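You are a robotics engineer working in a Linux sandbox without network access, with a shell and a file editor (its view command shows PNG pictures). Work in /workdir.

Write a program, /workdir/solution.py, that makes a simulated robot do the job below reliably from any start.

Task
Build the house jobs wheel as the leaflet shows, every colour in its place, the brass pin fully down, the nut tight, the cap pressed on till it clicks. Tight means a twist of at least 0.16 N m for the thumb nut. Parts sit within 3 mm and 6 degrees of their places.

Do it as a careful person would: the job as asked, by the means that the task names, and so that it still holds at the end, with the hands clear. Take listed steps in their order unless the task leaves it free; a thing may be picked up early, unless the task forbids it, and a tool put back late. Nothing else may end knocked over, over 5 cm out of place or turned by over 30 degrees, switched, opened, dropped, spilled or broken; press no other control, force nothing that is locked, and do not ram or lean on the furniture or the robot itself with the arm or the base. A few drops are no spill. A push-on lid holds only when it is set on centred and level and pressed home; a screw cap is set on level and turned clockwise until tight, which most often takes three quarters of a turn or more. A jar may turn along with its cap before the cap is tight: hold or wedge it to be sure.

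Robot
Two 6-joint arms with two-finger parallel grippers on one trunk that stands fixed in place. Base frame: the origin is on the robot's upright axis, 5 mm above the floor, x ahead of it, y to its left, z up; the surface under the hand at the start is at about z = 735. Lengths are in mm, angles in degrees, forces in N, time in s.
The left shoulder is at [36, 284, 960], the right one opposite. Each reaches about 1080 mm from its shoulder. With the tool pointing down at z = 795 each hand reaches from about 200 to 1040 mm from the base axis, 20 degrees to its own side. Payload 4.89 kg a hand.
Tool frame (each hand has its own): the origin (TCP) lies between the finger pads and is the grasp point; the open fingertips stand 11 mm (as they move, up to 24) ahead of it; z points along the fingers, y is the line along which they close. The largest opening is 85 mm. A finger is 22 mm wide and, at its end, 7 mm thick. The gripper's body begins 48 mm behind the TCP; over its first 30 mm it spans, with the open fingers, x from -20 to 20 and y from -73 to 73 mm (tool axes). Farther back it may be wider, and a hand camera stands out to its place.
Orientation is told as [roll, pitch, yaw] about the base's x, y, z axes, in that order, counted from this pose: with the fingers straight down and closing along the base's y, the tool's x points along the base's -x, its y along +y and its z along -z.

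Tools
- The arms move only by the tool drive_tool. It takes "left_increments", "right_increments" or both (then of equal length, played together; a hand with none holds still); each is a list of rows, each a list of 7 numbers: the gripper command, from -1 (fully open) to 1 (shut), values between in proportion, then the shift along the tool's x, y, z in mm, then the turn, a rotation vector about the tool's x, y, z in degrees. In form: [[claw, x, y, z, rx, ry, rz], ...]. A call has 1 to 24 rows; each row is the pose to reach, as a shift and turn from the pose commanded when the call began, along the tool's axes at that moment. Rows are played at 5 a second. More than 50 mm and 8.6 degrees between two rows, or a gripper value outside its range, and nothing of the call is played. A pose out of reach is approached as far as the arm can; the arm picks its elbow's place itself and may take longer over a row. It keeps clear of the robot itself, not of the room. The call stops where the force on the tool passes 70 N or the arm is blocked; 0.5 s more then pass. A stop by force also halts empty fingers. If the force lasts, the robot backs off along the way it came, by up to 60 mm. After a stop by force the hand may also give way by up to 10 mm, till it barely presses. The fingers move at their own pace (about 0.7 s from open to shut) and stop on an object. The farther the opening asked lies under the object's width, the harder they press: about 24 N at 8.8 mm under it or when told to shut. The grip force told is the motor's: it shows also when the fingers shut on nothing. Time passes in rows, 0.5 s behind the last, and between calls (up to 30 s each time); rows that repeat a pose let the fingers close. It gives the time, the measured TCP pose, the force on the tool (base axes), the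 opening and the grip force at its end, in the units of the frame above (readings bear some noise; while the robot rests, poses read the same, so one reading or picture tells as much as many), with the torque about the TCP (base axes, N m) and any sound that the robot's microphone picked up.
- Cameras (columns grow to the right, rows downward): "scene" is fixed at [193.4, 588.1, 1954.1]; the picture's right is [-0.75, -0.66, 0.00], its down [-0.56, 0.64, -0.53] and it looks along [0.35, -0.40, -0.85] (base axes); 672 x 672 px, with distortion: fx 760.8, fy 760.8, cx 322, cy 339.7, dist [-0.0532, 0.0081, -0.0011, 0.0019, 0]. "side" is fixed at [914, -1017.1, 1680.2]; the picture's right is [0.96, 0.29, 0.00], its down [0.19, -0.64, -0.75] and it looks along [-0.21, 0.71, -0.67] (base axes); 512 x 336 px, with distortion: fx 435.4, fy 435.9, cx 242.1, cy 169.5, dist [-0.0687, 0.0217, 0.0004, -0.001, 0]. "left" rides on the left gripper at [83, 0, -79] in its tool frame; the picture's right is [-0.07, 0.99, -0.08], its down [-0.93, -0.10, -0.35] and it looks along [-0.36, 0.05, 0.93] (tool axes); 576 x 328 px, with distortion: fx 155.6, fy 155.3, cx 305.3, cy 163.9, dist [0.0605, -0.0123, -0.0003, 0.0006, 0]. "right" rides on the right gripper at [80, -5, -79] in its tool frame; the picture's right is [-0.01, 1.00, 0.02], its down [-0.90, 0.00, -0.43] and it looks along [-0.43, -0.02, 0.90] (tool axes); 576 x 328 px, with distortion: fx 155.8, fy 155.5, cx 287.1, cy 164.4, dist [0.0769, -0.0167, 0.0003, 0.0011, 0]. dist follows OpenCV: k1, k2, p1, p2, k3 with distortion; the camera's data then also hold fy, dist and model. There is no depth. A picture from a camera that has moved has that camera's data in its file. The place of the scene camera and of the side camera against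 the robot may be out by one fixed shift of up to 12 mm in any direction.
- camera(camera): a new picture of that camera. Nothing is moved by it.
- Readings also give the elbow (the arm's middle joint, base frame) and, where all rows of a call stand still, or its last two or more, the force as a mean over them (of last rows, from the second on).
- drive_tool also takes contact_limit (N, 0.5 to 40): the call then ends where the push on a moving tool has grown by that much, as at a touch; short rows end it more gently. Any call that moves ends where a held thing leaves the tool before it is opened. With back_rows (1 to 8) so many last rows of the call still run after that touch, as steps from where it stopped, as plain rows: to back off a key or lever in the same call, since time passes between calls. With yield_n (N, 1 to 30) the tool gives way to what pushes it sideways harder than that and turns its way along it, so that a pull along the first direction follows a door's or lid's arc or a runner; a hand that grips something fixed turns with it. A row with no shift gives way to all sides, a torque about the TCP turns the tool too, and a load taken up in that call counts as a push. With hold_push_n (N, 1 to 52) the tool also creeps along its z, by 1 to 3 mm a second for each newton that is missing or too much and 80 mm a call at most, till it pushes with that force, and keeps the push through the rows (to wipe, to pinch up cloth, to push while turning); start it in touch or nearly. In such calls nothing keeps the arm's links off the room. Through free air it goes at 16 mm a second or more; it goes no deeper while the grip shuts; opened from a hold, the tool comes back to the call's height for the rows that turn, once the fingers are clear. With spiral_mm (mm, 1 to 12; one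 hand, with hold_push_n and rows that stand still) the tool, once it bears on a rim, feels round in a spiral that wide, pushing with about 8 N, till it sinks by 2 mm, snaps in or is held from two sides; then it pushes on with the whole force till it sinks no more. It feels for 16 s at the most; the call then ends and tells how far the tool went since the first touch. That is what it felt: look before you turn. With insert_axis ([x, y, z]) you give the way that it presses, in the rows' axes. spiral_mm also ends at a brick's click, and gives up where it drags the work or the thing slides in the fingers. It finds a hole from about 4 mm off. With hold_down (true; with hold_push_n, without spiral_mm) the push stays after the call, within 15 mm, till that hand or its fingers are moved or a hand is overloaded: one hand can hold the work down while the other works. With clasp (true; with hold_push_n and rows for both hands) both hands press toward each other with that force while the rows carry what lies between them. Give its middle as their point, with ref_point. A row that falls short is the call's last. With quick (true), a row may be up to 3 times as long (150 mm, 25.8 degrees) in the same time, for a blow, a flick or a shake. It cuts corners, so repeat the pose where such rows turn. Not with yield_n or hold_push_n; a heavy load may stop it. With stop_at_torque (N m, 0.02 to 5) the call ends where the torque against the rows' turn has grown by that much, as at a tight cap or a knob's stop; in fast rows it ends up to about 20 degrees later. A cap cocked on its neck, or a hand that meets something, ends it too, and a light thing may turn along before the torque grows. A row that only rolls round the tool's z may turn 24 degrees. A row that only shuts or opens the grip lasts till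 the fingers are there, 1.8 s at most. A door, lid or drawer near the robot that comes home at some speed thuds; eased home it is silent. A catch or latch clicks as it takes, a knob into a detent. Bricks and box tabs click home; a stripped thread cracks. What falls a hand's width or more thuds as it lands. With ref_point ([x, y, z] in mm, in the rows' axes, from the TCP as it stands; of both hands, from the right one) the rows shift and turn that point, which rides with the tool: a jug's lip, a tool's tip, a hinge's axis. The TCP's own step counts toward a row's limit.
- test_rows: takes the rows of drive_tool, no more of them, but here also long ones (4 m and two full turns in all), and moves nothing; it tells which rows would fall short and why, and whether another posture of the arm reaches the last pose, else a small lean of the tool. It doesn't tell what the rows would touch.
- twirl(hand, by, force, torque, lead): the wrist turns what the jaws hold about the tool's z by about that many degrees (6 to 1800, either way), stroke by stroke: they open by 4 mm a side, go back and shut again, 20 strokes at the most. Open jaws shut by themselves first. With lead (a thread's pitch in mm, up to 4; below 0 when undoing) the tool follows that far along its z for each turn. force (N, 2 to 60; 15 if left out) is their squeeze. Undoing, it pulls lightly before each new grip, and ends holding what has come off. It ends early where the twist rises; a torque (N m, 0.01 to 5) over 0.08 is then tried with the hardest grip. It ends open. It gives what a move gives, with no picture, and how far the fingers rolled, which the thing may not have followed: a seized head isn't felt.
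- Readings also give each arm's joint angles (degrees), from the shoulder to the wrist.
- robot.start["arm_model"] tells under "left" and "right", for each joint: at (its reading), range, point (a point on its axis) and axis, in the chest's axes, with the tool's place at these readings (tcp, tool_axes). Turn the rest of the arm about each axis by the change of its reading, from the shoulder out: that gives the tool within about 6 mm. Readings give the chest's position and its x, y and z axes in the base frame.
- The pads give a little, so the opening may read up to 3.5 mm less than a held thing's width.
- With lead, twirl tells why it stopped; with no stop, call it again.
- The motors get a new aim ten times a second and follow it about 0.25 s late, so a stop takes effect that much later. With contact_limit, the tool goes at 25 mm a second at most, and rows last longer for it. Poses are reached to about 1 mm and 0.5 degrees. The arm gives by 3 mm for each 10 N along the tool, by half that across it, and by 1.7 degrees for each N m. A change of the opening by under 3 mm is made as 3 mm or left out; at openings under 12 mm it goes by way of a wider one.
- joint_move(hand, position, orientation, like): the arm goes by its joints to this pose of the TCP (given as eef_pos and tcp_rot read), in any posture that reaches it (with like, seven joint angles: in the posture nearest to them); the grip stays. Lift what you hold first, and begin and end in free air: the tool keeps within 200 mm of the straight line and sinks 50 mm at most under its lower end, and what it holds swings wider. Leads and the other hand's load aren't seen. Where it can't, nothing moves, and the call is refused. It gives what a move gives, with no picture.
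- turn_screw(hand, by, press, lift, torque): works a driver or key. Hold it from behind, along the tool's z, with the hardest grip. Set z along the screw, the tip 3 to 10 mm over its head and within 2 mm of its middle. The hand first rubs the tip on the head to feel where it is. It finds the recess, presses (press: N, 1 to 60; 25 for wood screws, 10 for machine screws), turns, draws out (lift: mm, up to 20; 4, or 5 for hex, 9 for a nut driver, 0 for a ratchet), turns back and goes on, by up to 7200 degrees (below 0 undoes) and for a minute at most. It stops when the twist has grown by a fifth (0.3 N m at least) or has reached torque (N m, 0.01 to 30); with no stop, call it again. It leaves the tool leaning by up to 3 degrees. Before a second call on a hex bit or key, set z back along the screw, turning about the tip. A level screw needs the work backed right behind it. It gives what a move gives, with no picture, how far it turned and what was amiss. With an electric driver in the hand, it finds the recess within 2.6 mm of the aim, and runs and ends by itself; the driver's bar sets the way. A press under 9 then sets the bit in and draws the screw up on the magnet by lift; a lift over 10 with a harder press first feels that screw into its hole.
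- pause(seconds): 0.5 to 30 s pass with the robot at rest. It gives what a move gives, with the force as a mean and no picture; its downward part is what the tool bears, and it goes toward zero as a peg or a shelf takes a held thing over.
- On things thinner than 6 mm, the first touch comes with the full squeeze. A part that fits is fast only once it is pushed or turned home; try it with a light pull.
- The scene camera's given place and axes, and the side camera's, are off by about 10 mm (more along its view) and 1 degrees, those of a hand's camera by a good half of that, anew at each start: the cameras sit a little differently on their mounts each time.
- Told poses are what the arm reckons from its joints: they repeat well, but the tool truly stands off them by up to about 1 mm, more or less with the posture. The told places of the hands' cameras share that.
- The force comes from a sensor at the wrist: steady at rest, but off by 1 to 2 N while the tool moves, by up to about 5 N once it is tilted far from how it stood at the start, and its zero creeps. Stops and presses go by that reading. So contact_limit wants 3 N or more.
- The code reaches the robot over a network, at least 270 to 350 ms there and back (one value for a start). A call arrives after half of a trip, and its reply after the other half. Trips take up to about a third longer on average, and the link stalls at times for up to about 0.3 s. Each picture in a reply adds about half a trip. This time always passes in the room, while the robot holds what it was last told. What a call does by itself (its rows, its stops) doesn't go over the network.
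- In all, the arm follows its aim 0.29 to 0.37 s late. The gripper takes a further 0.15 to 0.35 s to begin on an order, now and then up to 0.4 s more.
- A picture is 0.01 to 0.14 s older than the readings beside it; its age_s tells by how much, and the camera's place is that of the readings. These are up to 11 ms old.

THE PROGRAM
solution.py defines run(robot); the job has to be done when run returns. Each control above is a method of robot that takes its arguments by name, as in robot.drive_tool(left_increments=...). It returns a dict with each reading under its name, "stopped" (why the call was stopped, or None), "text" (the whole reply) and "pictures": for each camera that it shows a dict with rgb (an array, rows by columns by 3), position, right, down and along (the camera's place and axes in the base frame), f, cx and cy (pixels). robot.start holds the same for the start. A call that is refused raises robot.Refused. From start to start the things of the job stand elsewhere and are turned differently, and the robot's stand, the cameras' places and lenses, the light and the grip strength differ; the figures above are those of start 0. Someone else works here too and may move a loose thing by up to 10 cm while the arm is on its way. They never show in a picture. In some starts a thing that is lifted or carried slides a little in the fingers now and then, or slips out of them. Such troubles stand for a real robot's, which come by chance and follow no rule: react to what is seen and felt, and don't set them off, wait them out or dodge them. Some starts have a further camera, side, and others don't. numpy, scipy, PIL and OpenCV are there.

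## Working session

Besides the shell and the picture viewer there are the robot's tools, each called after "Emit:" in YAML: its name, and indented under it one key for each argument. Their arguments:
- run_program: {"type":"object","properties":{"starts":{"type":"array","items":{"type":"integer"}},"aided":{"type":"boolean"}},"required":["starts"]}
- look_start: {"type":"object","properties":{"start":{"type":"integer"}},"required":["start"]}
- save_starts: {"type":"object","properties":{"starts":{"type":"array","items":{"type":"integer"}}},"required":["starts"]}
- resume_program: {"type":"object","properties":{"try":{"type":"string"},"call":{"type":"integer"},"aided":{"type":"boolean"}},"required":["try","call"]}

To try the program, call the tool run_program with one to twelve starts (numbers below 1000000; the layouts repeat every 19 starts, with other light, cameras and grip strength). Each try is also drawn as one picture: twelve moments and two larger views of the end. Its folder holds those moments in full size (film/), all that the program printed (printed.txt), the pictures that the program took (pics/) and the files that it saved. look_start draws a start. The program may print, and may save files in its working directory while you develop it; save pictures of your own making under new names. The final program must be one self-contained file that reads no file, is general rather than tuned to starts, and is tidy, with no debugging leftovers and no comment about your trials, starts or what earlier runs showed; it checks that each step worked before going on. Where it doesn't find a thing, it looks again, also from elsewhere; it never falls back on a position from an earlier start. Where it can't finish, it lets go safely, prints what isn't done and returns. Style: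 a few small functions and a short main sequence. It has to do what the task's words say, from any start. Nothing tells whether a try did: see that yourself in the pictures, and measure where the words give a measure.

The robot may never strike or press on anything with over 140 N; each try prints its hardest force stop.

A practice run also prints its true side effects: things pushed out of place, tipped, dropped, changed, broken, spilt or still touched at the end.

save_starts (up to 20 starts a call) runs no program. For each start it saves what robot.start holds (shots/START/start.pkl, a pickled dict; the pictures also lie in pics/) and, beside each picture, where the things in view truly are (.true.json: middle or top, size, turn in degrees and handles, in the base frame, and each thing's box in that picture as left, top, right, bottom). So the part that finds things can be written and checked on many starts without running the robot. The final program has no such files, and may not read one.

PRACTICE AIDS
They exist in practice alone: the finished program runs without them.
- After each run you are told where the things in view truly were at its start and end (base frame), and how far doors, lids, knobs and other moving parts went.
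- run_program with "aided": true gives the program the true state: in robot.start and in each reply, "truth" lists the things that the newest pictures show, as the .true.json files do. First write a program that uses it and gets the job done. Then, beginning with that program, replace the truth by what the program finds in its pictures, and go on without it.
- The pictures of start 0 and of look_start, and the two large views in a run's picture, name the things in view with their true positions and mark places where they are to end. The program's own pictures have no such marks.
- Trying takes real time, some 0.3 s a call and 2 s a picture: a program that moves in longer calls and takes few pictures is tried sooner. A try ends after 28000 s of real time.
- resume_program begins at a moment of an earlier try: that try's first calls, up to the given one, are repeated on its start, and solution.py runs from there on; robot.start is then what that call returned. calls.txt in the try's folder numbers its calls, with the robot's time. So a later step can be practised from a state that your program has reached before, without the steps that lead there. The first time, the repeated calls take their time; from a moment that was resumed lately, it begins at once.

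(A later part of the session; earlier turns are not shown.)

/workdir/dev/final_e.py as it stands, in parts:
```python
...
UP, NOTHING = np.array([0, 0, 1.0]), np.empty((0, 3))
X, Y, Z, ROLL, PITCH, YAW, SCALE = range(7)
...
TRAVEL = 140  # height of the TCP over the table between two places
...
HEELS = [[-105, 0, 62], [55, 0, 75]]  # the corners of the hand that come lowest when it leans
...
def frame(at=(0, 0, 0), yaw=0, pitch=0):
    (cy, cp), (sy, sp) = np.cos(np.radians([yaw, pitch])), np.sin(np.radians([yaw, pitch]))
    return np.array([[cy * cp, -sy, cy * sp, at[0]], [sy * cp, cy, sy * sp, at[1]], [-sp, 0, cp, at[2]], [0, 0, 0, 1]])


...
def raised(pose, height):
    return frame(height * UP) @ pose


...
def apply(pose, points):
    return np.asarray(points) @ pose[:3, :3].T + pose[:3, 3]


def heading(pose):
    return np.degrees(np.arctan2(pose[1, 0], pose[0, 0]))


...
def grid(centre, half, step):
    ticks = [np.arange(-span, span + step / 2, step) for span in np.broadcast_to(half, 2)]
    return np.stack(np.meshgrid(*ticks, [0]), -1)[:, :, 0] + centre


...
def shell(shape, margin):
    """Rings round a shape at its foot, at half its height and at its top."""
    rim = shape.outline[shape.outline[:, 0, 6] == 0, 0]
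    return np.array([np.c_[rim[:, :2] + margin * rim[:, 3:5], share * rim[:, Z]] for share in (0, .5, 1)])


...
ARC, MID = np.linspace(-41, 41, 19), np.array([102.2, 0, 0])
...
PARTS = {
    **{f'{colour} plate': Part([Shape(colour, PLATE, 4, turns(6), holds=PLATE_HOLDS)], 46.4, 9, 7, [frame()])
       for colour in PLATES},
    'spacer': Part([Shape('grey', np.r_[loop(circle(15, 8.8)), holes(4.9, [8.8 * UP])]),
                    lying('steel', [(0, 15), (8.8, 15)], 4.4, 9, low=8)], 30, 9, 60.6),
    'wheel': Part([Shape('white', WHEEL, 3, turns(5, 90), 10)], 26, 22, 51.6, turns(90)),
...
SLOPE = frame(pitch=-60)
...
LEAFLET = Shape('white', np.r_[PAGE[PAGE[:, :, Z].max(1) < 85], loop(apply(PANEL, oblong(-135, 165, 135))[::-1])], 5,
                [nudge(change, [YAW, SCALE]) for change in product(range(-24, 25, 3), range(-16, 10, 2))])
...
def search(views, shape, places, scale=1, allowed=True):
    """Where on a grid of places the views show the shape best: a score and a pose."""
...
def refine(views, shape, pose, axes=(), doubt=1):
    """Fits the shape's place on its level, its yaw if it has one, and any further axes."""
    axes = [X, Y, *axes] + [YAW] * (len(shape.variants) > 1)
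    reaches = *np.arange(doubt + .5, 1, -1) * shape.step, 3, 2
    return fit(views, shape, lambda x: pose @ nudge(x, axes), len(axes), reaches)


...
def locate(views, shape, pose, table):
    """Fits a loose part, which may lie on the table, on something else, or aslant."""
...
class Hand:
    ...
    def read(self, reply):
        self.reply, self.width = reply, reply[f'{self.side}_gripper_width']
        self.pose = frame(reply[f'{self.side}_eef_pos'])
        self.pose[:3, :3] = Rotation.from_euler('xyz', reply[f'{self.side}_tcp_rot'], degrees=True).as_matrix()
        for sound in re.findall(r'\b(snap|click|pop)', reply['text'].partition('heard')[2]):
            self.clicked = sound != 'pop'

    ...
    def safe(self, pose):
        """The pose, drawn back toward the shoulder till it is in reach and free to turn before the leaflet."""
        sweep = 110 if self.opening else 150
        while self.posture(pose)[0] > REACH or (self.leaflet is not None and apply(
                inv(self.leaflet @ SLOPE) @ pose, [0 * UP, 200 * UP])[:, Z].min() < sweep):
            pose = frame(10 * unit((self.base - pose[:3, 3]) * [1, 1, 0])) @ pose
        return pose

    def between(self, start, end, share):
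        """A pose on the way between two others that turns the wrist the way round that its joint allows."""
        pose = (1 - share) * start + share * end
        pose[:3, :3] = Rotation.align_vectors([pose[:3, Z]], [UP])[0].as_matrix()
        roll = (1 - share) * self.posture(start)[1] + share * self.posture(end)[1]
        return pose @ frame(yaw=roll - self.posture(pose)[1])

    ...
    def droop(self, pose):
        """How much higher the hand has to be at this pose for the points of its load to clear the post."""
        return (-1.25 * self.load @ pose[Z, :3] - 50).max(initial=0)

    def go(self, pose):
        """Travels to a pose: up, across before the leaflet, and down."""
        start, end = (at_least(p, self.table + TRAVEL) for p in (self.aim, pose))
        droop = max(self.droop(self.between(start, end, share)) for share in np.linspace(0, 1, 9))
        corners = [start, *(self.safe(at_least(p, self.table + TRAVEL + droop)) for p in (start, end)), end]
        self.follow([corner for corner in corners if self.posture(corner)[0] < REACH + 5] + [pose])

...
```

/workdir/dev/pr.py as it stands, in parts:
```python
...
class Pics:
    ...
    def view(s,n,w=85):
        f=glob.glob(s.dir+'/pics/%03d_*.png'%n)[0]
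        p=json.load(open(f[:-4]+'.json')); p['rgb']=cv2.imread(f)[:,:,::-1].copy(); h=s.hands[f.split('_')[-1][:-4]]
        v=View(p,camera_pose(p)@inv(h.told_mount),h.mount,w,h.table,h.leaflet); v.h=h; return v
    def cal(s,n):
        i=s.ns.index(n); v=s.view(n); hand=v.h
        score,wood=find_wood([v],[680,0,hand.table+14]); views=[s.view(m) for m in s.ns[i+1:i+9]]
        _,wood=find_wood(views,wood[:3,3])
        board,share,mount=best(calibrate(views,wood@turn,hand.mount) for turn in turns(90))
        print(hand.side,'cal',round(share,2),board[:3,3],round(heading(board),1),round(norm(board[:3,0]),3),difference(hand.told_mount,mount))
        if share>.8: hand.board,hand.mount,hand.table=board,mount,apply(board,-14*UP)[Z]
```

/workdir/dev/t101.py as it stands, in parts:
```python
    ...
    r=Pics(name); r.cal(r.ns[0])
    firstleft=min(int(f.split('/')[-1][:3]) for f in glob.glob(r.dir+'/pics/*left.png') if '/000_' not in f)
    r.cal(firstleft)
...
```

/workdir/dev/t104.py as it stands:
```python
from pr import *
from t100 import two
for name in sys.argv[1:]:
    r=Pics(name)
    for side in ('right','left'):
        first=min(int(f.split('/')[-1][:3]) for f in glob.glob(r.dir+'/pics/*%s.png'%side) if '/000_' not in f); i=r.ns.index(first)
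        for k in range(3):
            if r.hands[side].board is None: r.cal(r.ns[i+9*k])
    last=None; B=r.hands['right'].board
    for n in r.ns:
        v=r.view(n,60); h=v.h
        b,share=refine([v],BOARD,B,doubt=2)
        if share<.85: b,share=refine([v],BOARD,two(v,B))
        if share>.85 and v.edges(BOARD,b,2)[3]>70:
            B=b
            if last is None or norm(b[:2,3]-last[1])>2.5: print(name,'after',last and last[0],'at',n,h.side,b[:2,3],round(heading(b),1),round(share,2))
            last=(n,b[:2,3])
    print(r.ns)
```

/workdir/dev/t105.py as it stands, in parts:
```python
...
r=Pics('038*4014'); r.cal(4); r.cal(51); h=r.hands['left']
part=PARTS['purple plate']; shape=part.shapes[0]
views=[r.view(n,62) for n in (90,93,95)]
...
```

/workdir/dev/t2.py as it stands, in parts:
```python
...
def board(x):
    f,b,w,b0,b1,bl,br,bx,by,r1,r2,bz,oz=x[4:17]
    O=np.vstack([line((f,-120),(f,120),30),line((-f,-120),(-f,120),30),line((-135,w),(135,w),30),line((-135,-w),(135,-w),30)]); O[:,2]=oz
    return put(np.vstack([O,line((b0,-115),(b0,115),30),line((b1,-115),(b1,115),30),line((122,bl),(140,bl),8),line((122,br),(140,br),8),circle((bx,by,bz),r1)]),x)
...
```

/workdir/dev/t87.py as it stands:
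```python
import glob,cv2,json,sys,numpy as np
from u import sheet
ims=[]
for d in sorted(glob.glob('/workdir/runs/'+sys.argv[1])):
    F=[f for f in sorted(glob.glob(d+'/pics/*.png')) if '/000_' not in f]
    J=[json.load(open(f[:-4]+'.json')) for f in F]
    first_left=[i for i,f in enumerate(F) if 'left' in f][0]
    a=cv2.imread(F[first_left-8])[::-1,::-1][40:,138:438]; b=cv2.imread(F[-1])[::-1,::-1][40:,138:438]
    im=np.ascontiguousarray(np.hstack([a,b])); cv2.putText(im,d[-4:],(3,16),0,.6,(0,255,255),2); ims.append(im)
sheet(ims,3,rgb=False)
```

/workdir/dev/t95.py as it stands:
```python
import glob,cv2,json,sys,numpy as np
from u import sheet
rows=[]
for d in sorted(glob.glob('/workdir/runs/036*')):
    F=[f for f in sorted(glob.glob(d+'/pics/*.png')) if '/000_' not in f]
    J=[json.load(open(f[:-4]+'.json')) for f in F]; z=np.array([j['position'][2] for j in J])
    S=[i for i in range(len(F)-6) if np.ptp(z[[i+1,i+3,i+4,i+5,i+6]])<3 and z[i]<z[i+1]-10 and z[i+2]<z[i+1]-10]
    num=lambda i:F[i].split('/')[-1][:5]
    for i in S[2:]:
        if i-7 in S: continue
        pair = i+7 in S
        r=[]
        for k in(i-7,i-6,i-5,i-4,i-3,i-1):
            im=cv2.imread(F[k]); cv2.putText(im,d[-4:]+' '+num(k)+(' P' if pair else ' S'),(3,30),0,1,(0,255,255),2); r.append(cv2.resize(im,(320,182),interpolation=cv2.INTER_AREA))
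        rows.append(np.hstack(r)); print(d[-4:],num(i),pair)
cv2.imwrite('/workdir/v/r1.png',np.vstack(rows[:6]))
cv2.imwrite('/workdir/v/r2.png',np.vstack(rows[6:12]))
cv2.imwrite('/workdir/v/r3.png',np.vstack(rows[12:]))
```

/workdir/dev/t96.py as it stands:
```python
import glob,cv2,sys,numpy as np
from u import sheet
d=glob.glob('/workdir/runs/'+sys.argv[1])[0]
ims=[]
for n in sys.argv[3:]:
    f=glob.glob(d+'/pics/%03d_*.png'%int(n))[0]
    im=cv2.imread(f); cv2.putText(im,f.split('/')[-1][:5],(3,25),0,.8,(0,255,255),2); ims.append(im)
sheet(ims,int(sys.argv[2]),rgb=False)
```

```bash
cd /workdir/dev; wc -c ../runs/041*/printed.txt | tail -13; python t87.py '041*'; cp ../v/a.png ../v/c041.png; sed -i 's/^    print(r.ns)//' t104.py; export OMP_NUM_THREADS=1 OPENBLAS_NUM_THREADS=1; (python t104.py '041*5002' '041*5003' > o0.txt 2>&1 & python t104.py '041*5005' '041*5009' > o1.txt 2>&1; wait); cat o0.txt o1.txt; sed -i "s#/workdir/runs/036\*'#/workdir/runs/'+sys.argv[1]#" t95.py; python - <<'E'
s=open('t95.py').read(); s=s[:s.index("cv2.imwrite")]+"for k in range(0,len(rows),7): cv2.imwrite('/workdir/v/r%d.png'%(k//7+1),np.vstack(rows[k:k+7]))\n"; open('t95.py','w').write(s)
E
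python t95.py '041*'
```

```text
0 ../runs/041_start5001/printed.txt
0 ../runs/041_start5002/printed.txt
0 ../runs/041_start5003/printed.txt
0 ../runs/041_start5004/printed.txt
0 ../runs/041_start5005/printed.txt
0 ../runs/041_start5006/printed.txt
0 ../runs/041_start5007/printed.txt
0 ../runs/041_start5008/printed.txt
0 ../runs/041_start5009/printed.txt
0 ../runs/041_start5010/printed.txt
0 ../runs/041_start5011/printed.txt
0 ../runs/041_start5012/printed.txt
0 total
right cal 0.24 [576.58  83.73 747.1 ] -4.7 1.064 [ 0.6  -3.79  5.29  0.42 -0.02  0.18]
right cal 1.0 [576.46  83.97 746.99] -4.8 1.063 [ 0.72 -3.97  5.66  0.43 -0.07  0.32]
left cal 0.94 [577.55  83.84 747.11] -4.9 1.064 [ 6.54  8.2   4.37 -0.01  0.04  0.63]
041*5002 after None at 4 right [638.43  73.31] -4.6 1.0
041*5002 after 6 at 9 right [576.82  84.29] -4.8 1.0
right cal 0.13 [621.15  62.76 751.12] -14.8 0.942 [ 2.52  0.79 14.16 -0.67  0.32 -0.36]
right cal 0.99 [621.25  62.92 750.82] -14.8 0.942 [ 2.84  1.6  14.69 -0.57  0.25 -0.33]
left cal 0.98 [621.59  63.17 751.09] -14.9 0.94 [ 3.03  0.75  8.73 -0.02 -0.41 -0.69]
041*5003 after None at 4 right [642.54  -2.42] -12.8 1.0
041*5003 after 11 at 14 right [621.6   63.46] -14.8 1.0
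041*5003 after 110 at 115 left [621.27  63.26] -14.9 1.0
right cal 0.99 [791.91  54.66 755.94] 0.0 0.961 [-0.76  3.51  3.25  0.14  0.2  -0.04]
left cal 0.99 [792.43  54.35 755.99] -0.1 0.962 [ 0.33 -0.58 -2.02 -0.44  0.46  0.08]
041*5005 after None at 4 right [791.11  54.02] 0.0 0.98
041*5005 after 258 at 266 left [790.75  61.22] -1.8 0.98
right cal 0.99 [648.35 111.07 744.88] -20.7 0.979 [-3.43  3.23  5.51 -0.35  0.05 -0.07]
left cal 0.99 [648.27 110.86 744.01] -20.8 0.979 [-1.    0.62  2.1  -0.48  0.25 -0.69]
041*5009 after None at 4 right [647.87 110.66] -20.7 1.0
041*5009 after 163 at 189 left [652.28 106.88] -22.8 0.95
041*5009 after 217 at 219 right [647.96  98.15] -22.9 0.92
041*5009 after 221 at 229 right [643.9   87.48] -22.9 0.86
041*5009 after 229 at 235 right [645.68  91.29] -23.0 0.88
041*5009 after 235 at 237 right [652.28 107.49] -22.9 0.97
041*5009 after 237 at 240 right [646.47  94.87] -22.8 0.85
041*5009 after 240 at 242 right [643.22  89.26] -22.9 0.9
041*5009 after 242 at 249 right [652.26 107.46] -22.9 0.92
041*5009 after 305 at 358 right [647.73  97.43] -22.8 0.95
041*5009 after 358 at 367 right [652.83 107.77] -22.9 0.85
041*5009 after 367 at 382 right [645.31  92.4 ] -22.9 0.88
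041*5009 after 382 at 410 right [652.35 107.72] -23.0 0.88
041*5009 after 420 at 459 right [646.64  95.06] -22.8 0.95
041*5009 after 459 at 468 right [652.74 108.04] -22.9 0.86
5001 136_l True
5001 213_r False
5001 296_l True
5003 131_l True
5005 109_l True
5005 162_l True
5005 213_l True
5005 287_l True
5005 358_l True
5008 447_r True
5012 111_l False
```

View /workdir/v/c041.png

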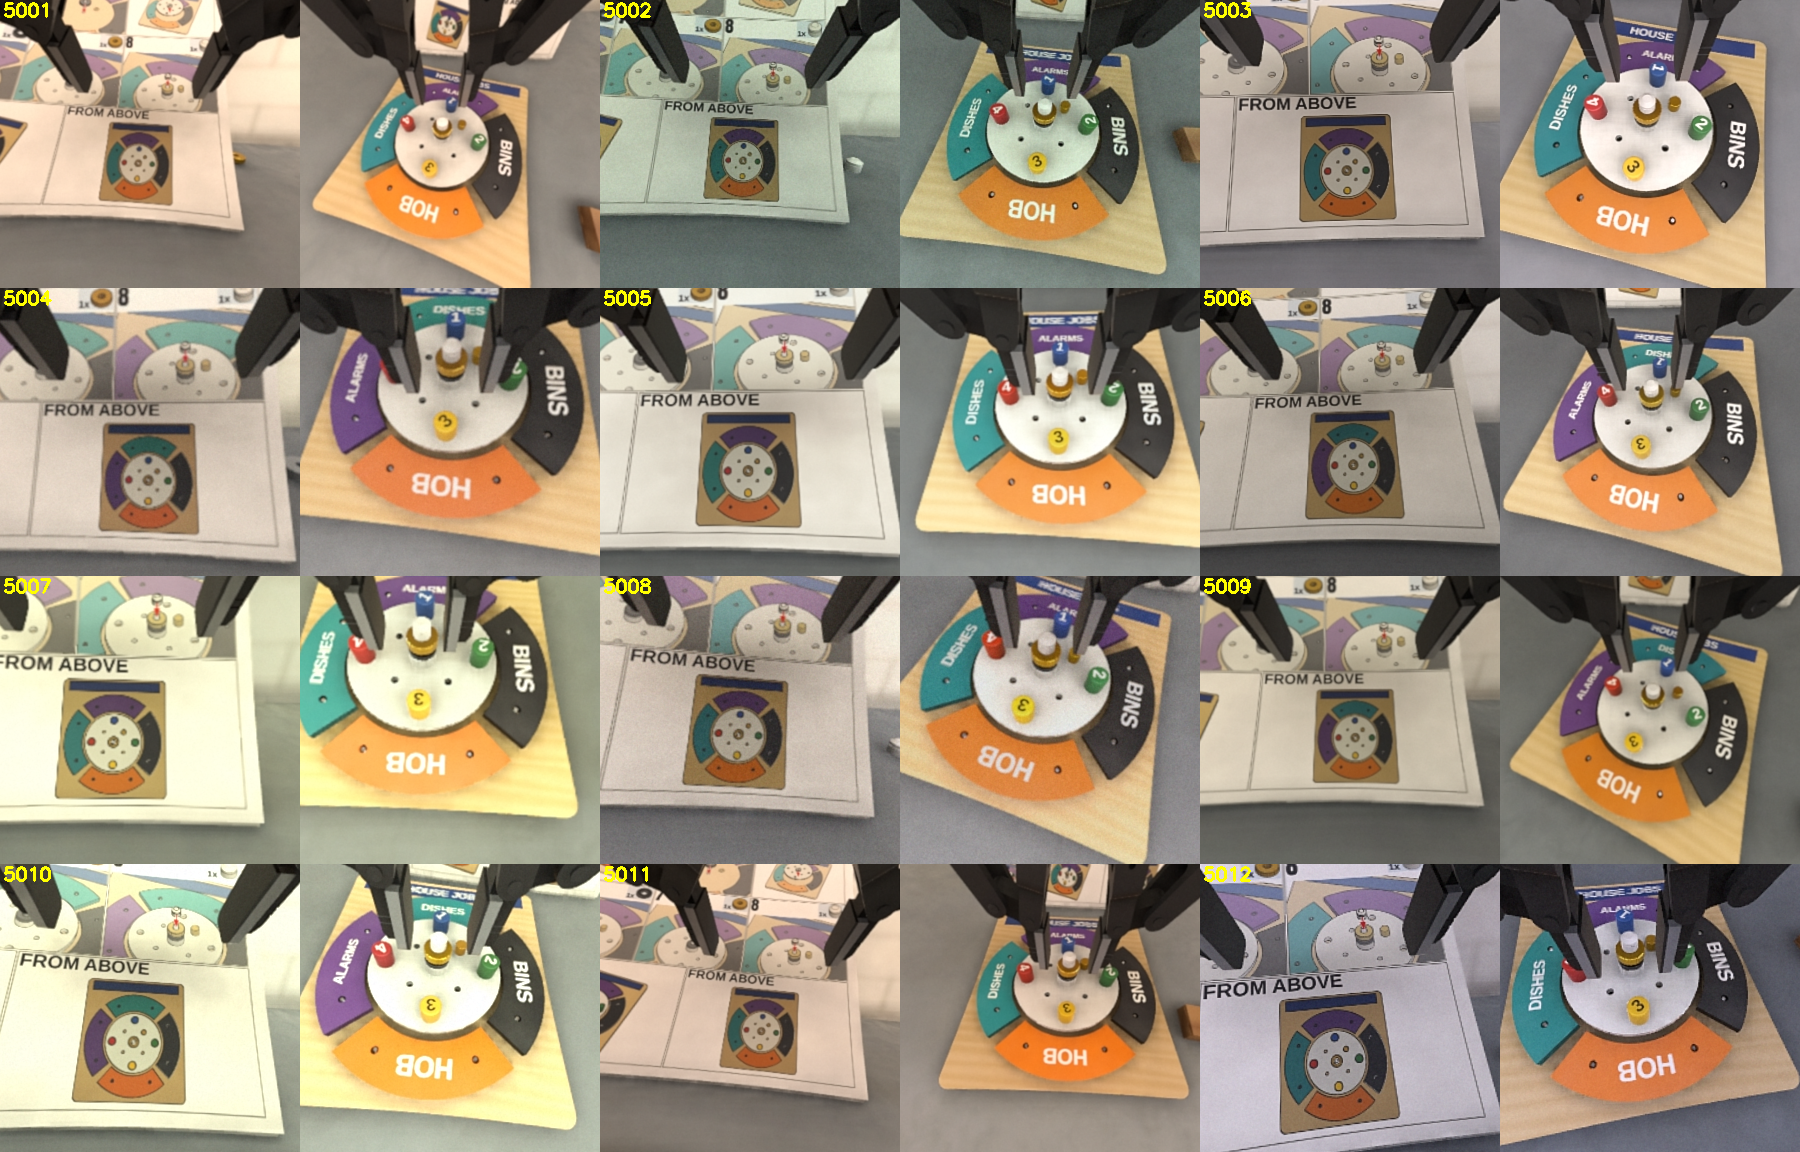

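View /workdir/runs/041_start5010/film.png

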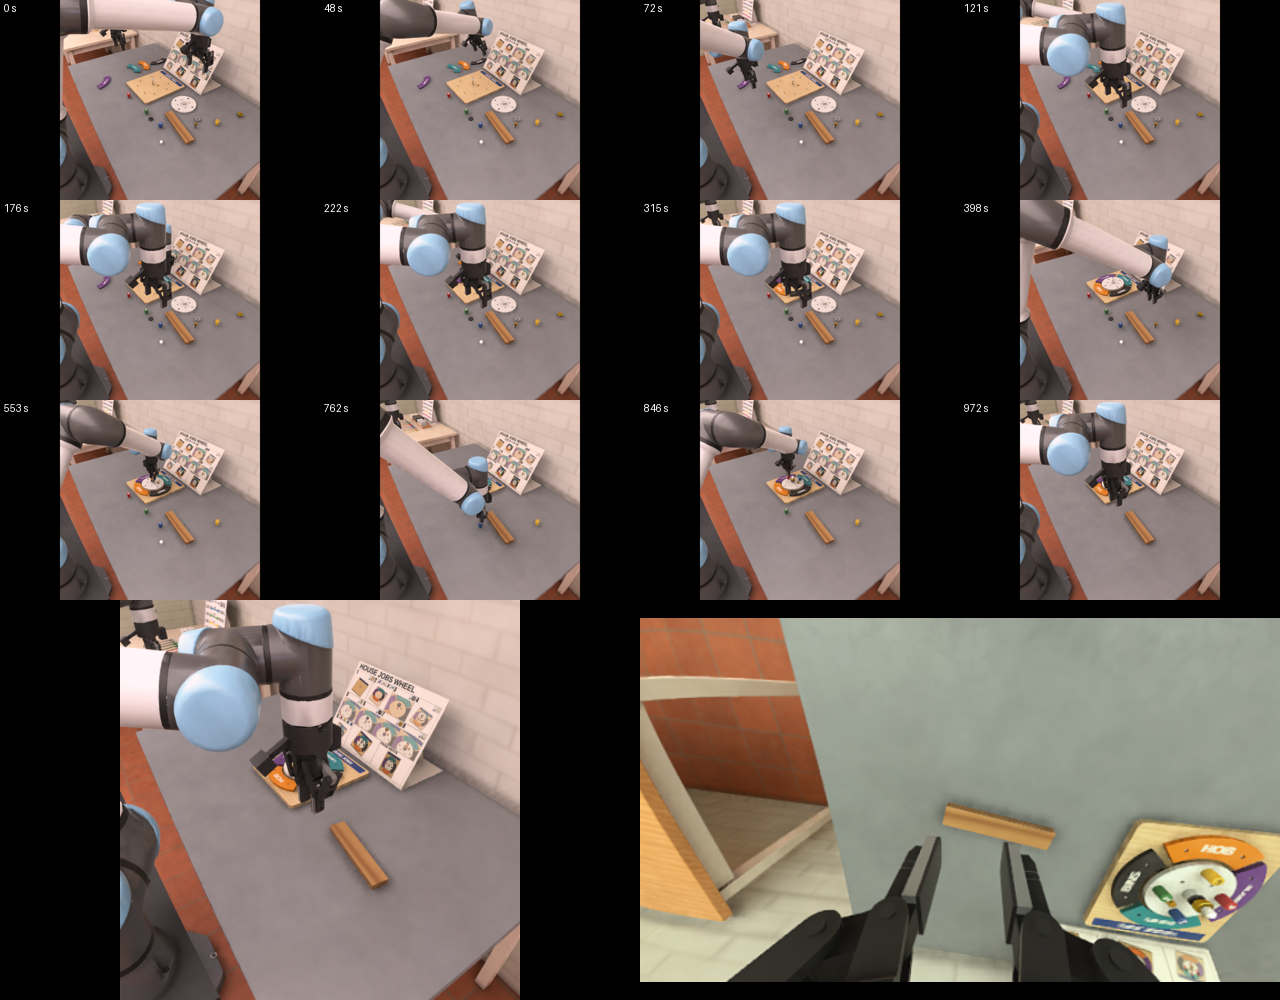

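```bash
cd /workdir/dev; cat > t109.py <<'E'
from pr import *
for name,a,b in (('041*5002',6,9),('041*5003',11,14)):
    r=Pics(name); r.cal(r.ns[9]); h=r.hands['right']; A,B=r.view(a).hand,r.view(b).hand
    print(name,'lowest point of the hand over the table',round(min(apply(h.between(A,B,s),[[0,46,-11],[0,-46,-11],*HEELS])[:,2].min() for s in np.linspace(0,1,21))-h.table),'post',round(74.6*h.scale))
E
python t109.py; for s in 5005:250:270 5009:160:192; do IFS=: read n a b <<<"$s"; N=$(ls ../runs/041*$n/pics/*.png | sed 's/.*\///;s/_.*//' | awk -v a=$a -v b=$b '$1>=a && $1<=b' | tr '\n' ' '); echo $n $N; python t96.py "041*$n" 5 $N; cp ../v/a.png ../v/b$n.png; done; python -c "
import cv2,numpy as np
cv2.imwrite('../v/a.png',cv2.resize(np.vstack([cv2.imread('../v/b5005.png'),cv2.imread('../v/b5009.png')]),None,fx=.62,fy=.62,interpolation=cv2.INTER_AREA))
cv2.imwrite('../v/r.png',cv2.resize(np.vstack([cv2.imread('../v/r1.png'),cv2.imread('../v/r2.png')])[:,640:],None,fx=.9,fy=.9,interpolation=cv2.INTER_AREA))"; cmp ../solution.py final_e.py && echo same
```

```text
right cal 1.0 [576.46  83.97 746.99] -4.8 1.063 [ 0.72 -3.97  5.66  0.43 -0.07  0.32]
041*5002 lowest point of the hand over the table 140 post 79
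right cal 0.99 [621.25  62.92 750.82] -14.8 0.942 [ 2.84  1.6  14.69 -0.57  0.25 -0.33]
041*5003 lowest point of the hand over the table 111 post 70
5005 250 256 258 266 268 270
5009 161 163 165 168 170 177 179 187 189
same
```

View /workdir/v/r.png

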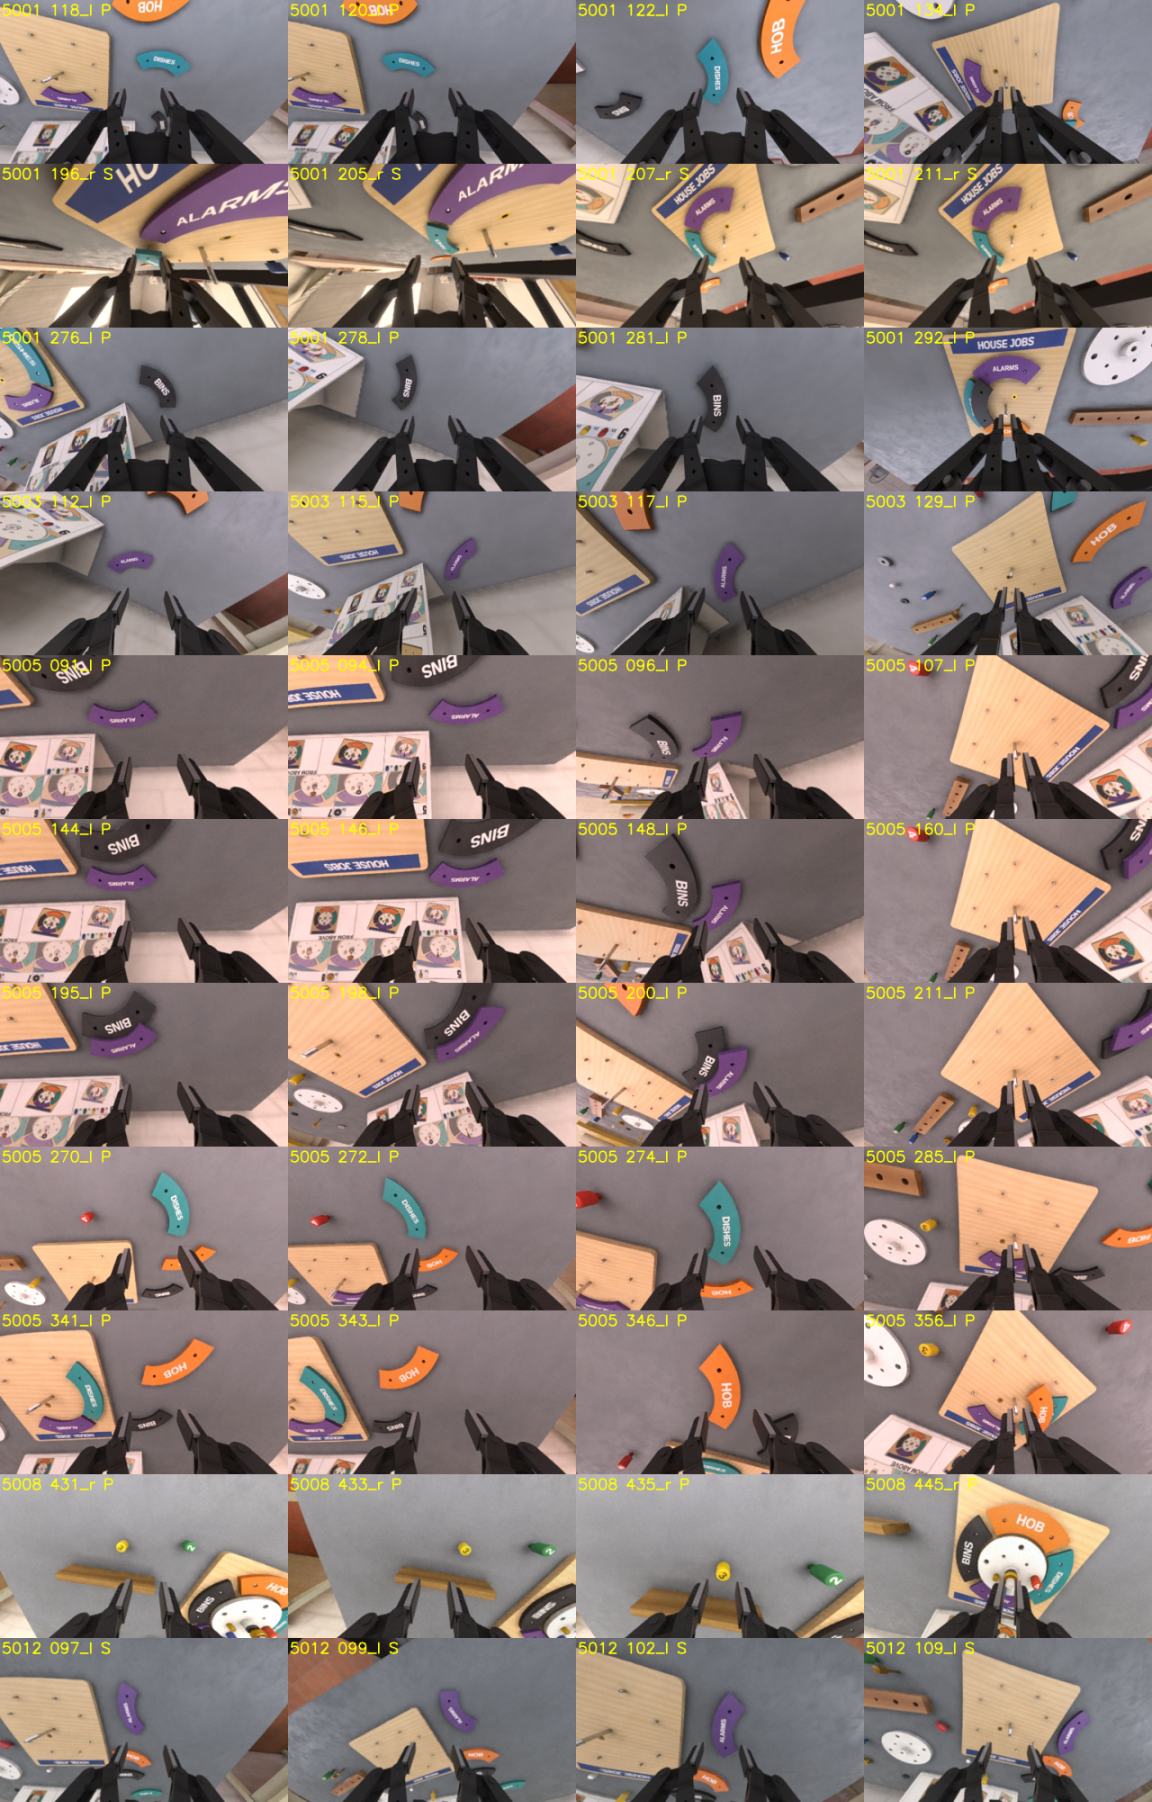

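View /workdir/v/a.png

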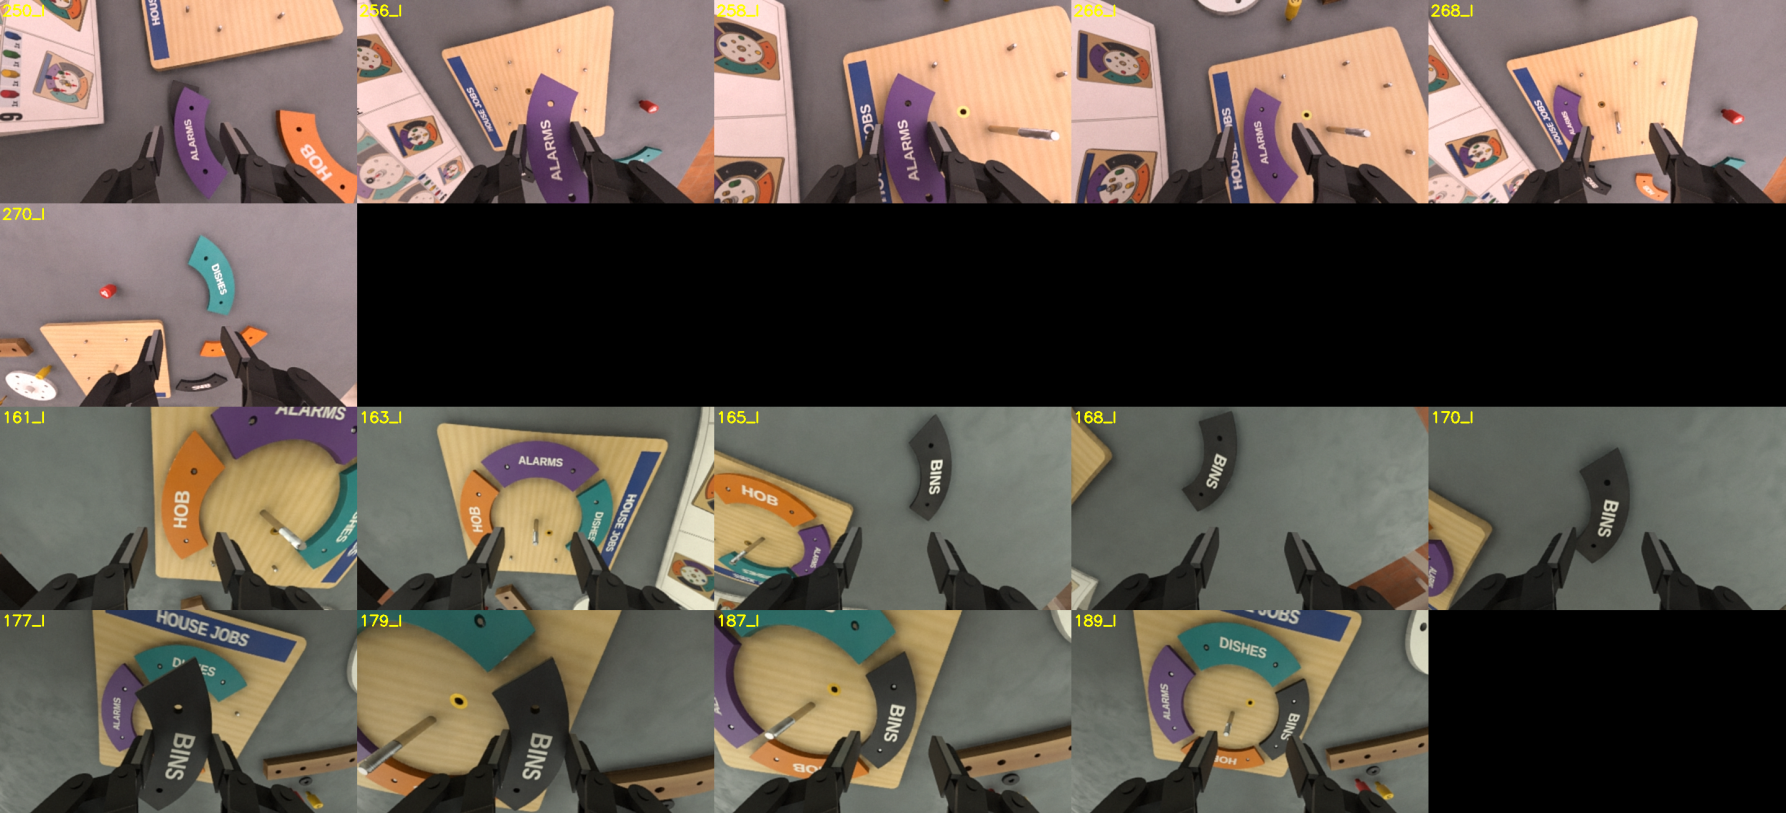

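```bash
cd /workdir/dev; cmp ../solution.py final_e.py && echo same; cat > t110.py <<'E'
from pr import *
from scipy.spatial import cKDTree
r=Pics('041*5005'); r.cal(4); first=min(int(f.split('/')[-1][:3]) for f in glob.glob(r.dir+'/pics/*left.png') if '/000_' not in f); r.cal(first)
h=r.hands['right']; V=[r.view(n) for n in r.ns[1:10]]; mid=h.board[:3,3]*[1,1,0]+h.table*UP
sc,L=search(V,LEAFLET,grid(mid+[250,0,3.5],320,5)); L=refine(V,LEAFLET,L,[SCALE])[0]; print('leaflet',L[:3,3],heading(L),norm(L[:3,0]))
h=r.hands['left']; h.leaflet=L; page=cKDTree(apply(L@SLOPE,grid([165,0,0],(165,220),4).reshape(-1,3)))
shape=PARTS['purple plate'].shapes[0]
def drive(poses,**k): h.rows+=poses; h.aim=h.pose=poses[-1]; h.reply={'stopped':None}; return True
h.drive=drive
for ns in ((91,94,96),(144,146,148),(195,198,200)):
    views=[r.view(n,57) for n in ns]
    _,pose=search(views,shape,grid([950,300,h.table],140,4),h.scale); pose,sh=locate(views,shape,pose,h.table)
    grip=raised(views[2].hand,-56.5); held=inv(grip)@pose; h.aim=grip; h.opening=0; h.rows=[]
    h.load=apply(held,shell(shape,3).reshape(-1,3)); pts=apply(held,shell(shape,0).reshape(-1,3))
    height=TRAVEL-10+h.droop(frame()); back=np.clip(175*h.scale-(height+85)*np.tan(h.rear),80,155)
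    h.go(h.safe(frame(h.board[:3,3],heading(h.board@frame(MID)@inv(held)))@frame([80-back,0,height])))
    i=r.ns.index(ns[2]); after=r.view(r.ns[i+1]).hand
    print(ns,'plate',pose[:3,3],round(sh,2),'pitch',round(np.degrees(np.arccos(grip[2,2]))),'hold',inv(held)[:3,3],'stopped at',after[:3,3]-55*UP)
    print('  page gap',[round(page.query(apply(p,pts))[0].min()) for p in h.rows]); print('  lowest',[round(apply(p,pts)[:,2].min()-h.table) for p in h.rows]); print('  row of stop',np.argmin([norm(p[:3,3]-after[:3,3]+55*UP) for p in h.rows]))
E
python t110.py
```

```text
same
right cal 0.99 [791.91  54.66 755.94] 0.0 0.961 [-0.76  3.51  3.25  0.14  0.2  -0.04]
left cal 0.99 [792.43  54.35 755.99] -0.1 0.962 [ 0.33 -0.58 -2.02 -0.44  0.46  0.08]
leaflet [1030.83    9.99  745.99] -2.2764608252823146 0.8338121381164585
(91, 94, 96) plate [1002.34  337.15  742.52] 0.96 pitch 25 hold [-17.15  56.86  26.48] stopped at [987.1  391.71 768.65]
  page gap [86, 100, 115, 115, 133, 133, 132, 137, 149, 165, 184, 202, 221, 240, 260, 260]
  lowest [38, 76, 115, 115, 157, 157, 152, 147, 142, 137, 132, 127, 122, 117, 113, 113]
  row of stop 0
(144, 146, 148) plate [984.46 259.56 742.52] 0.97 pitch 15 hold [-14.88  53.86  27.07] stopped at [972.58 311.34 902.64]
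  page gap [58, 76, 94, 94, 103, 103, 118, 139, 162, 185, 208, 231, 255, 255]
  lowest [38, 76, 114, 114, 133, 133, 129, 126, 122, 119, 115, 111, 108, 108]
  row of stop 4
(195, 198, 200) plate [952.26 283.82 746.77] 0.98 pitch 13 hold [-14.63  53.43  26.45] stopped at [933.33 331.78 901.79]
  page gap [83, 100, 117, 117, 126, 126, 139, 156, 176, 195, 215, 235, 255, 255]
  lowest [35, 71, 107, 107, 126, 126, 126, 124, 122, 119, 115, 112, 108, 108]
  row of stop 4
```

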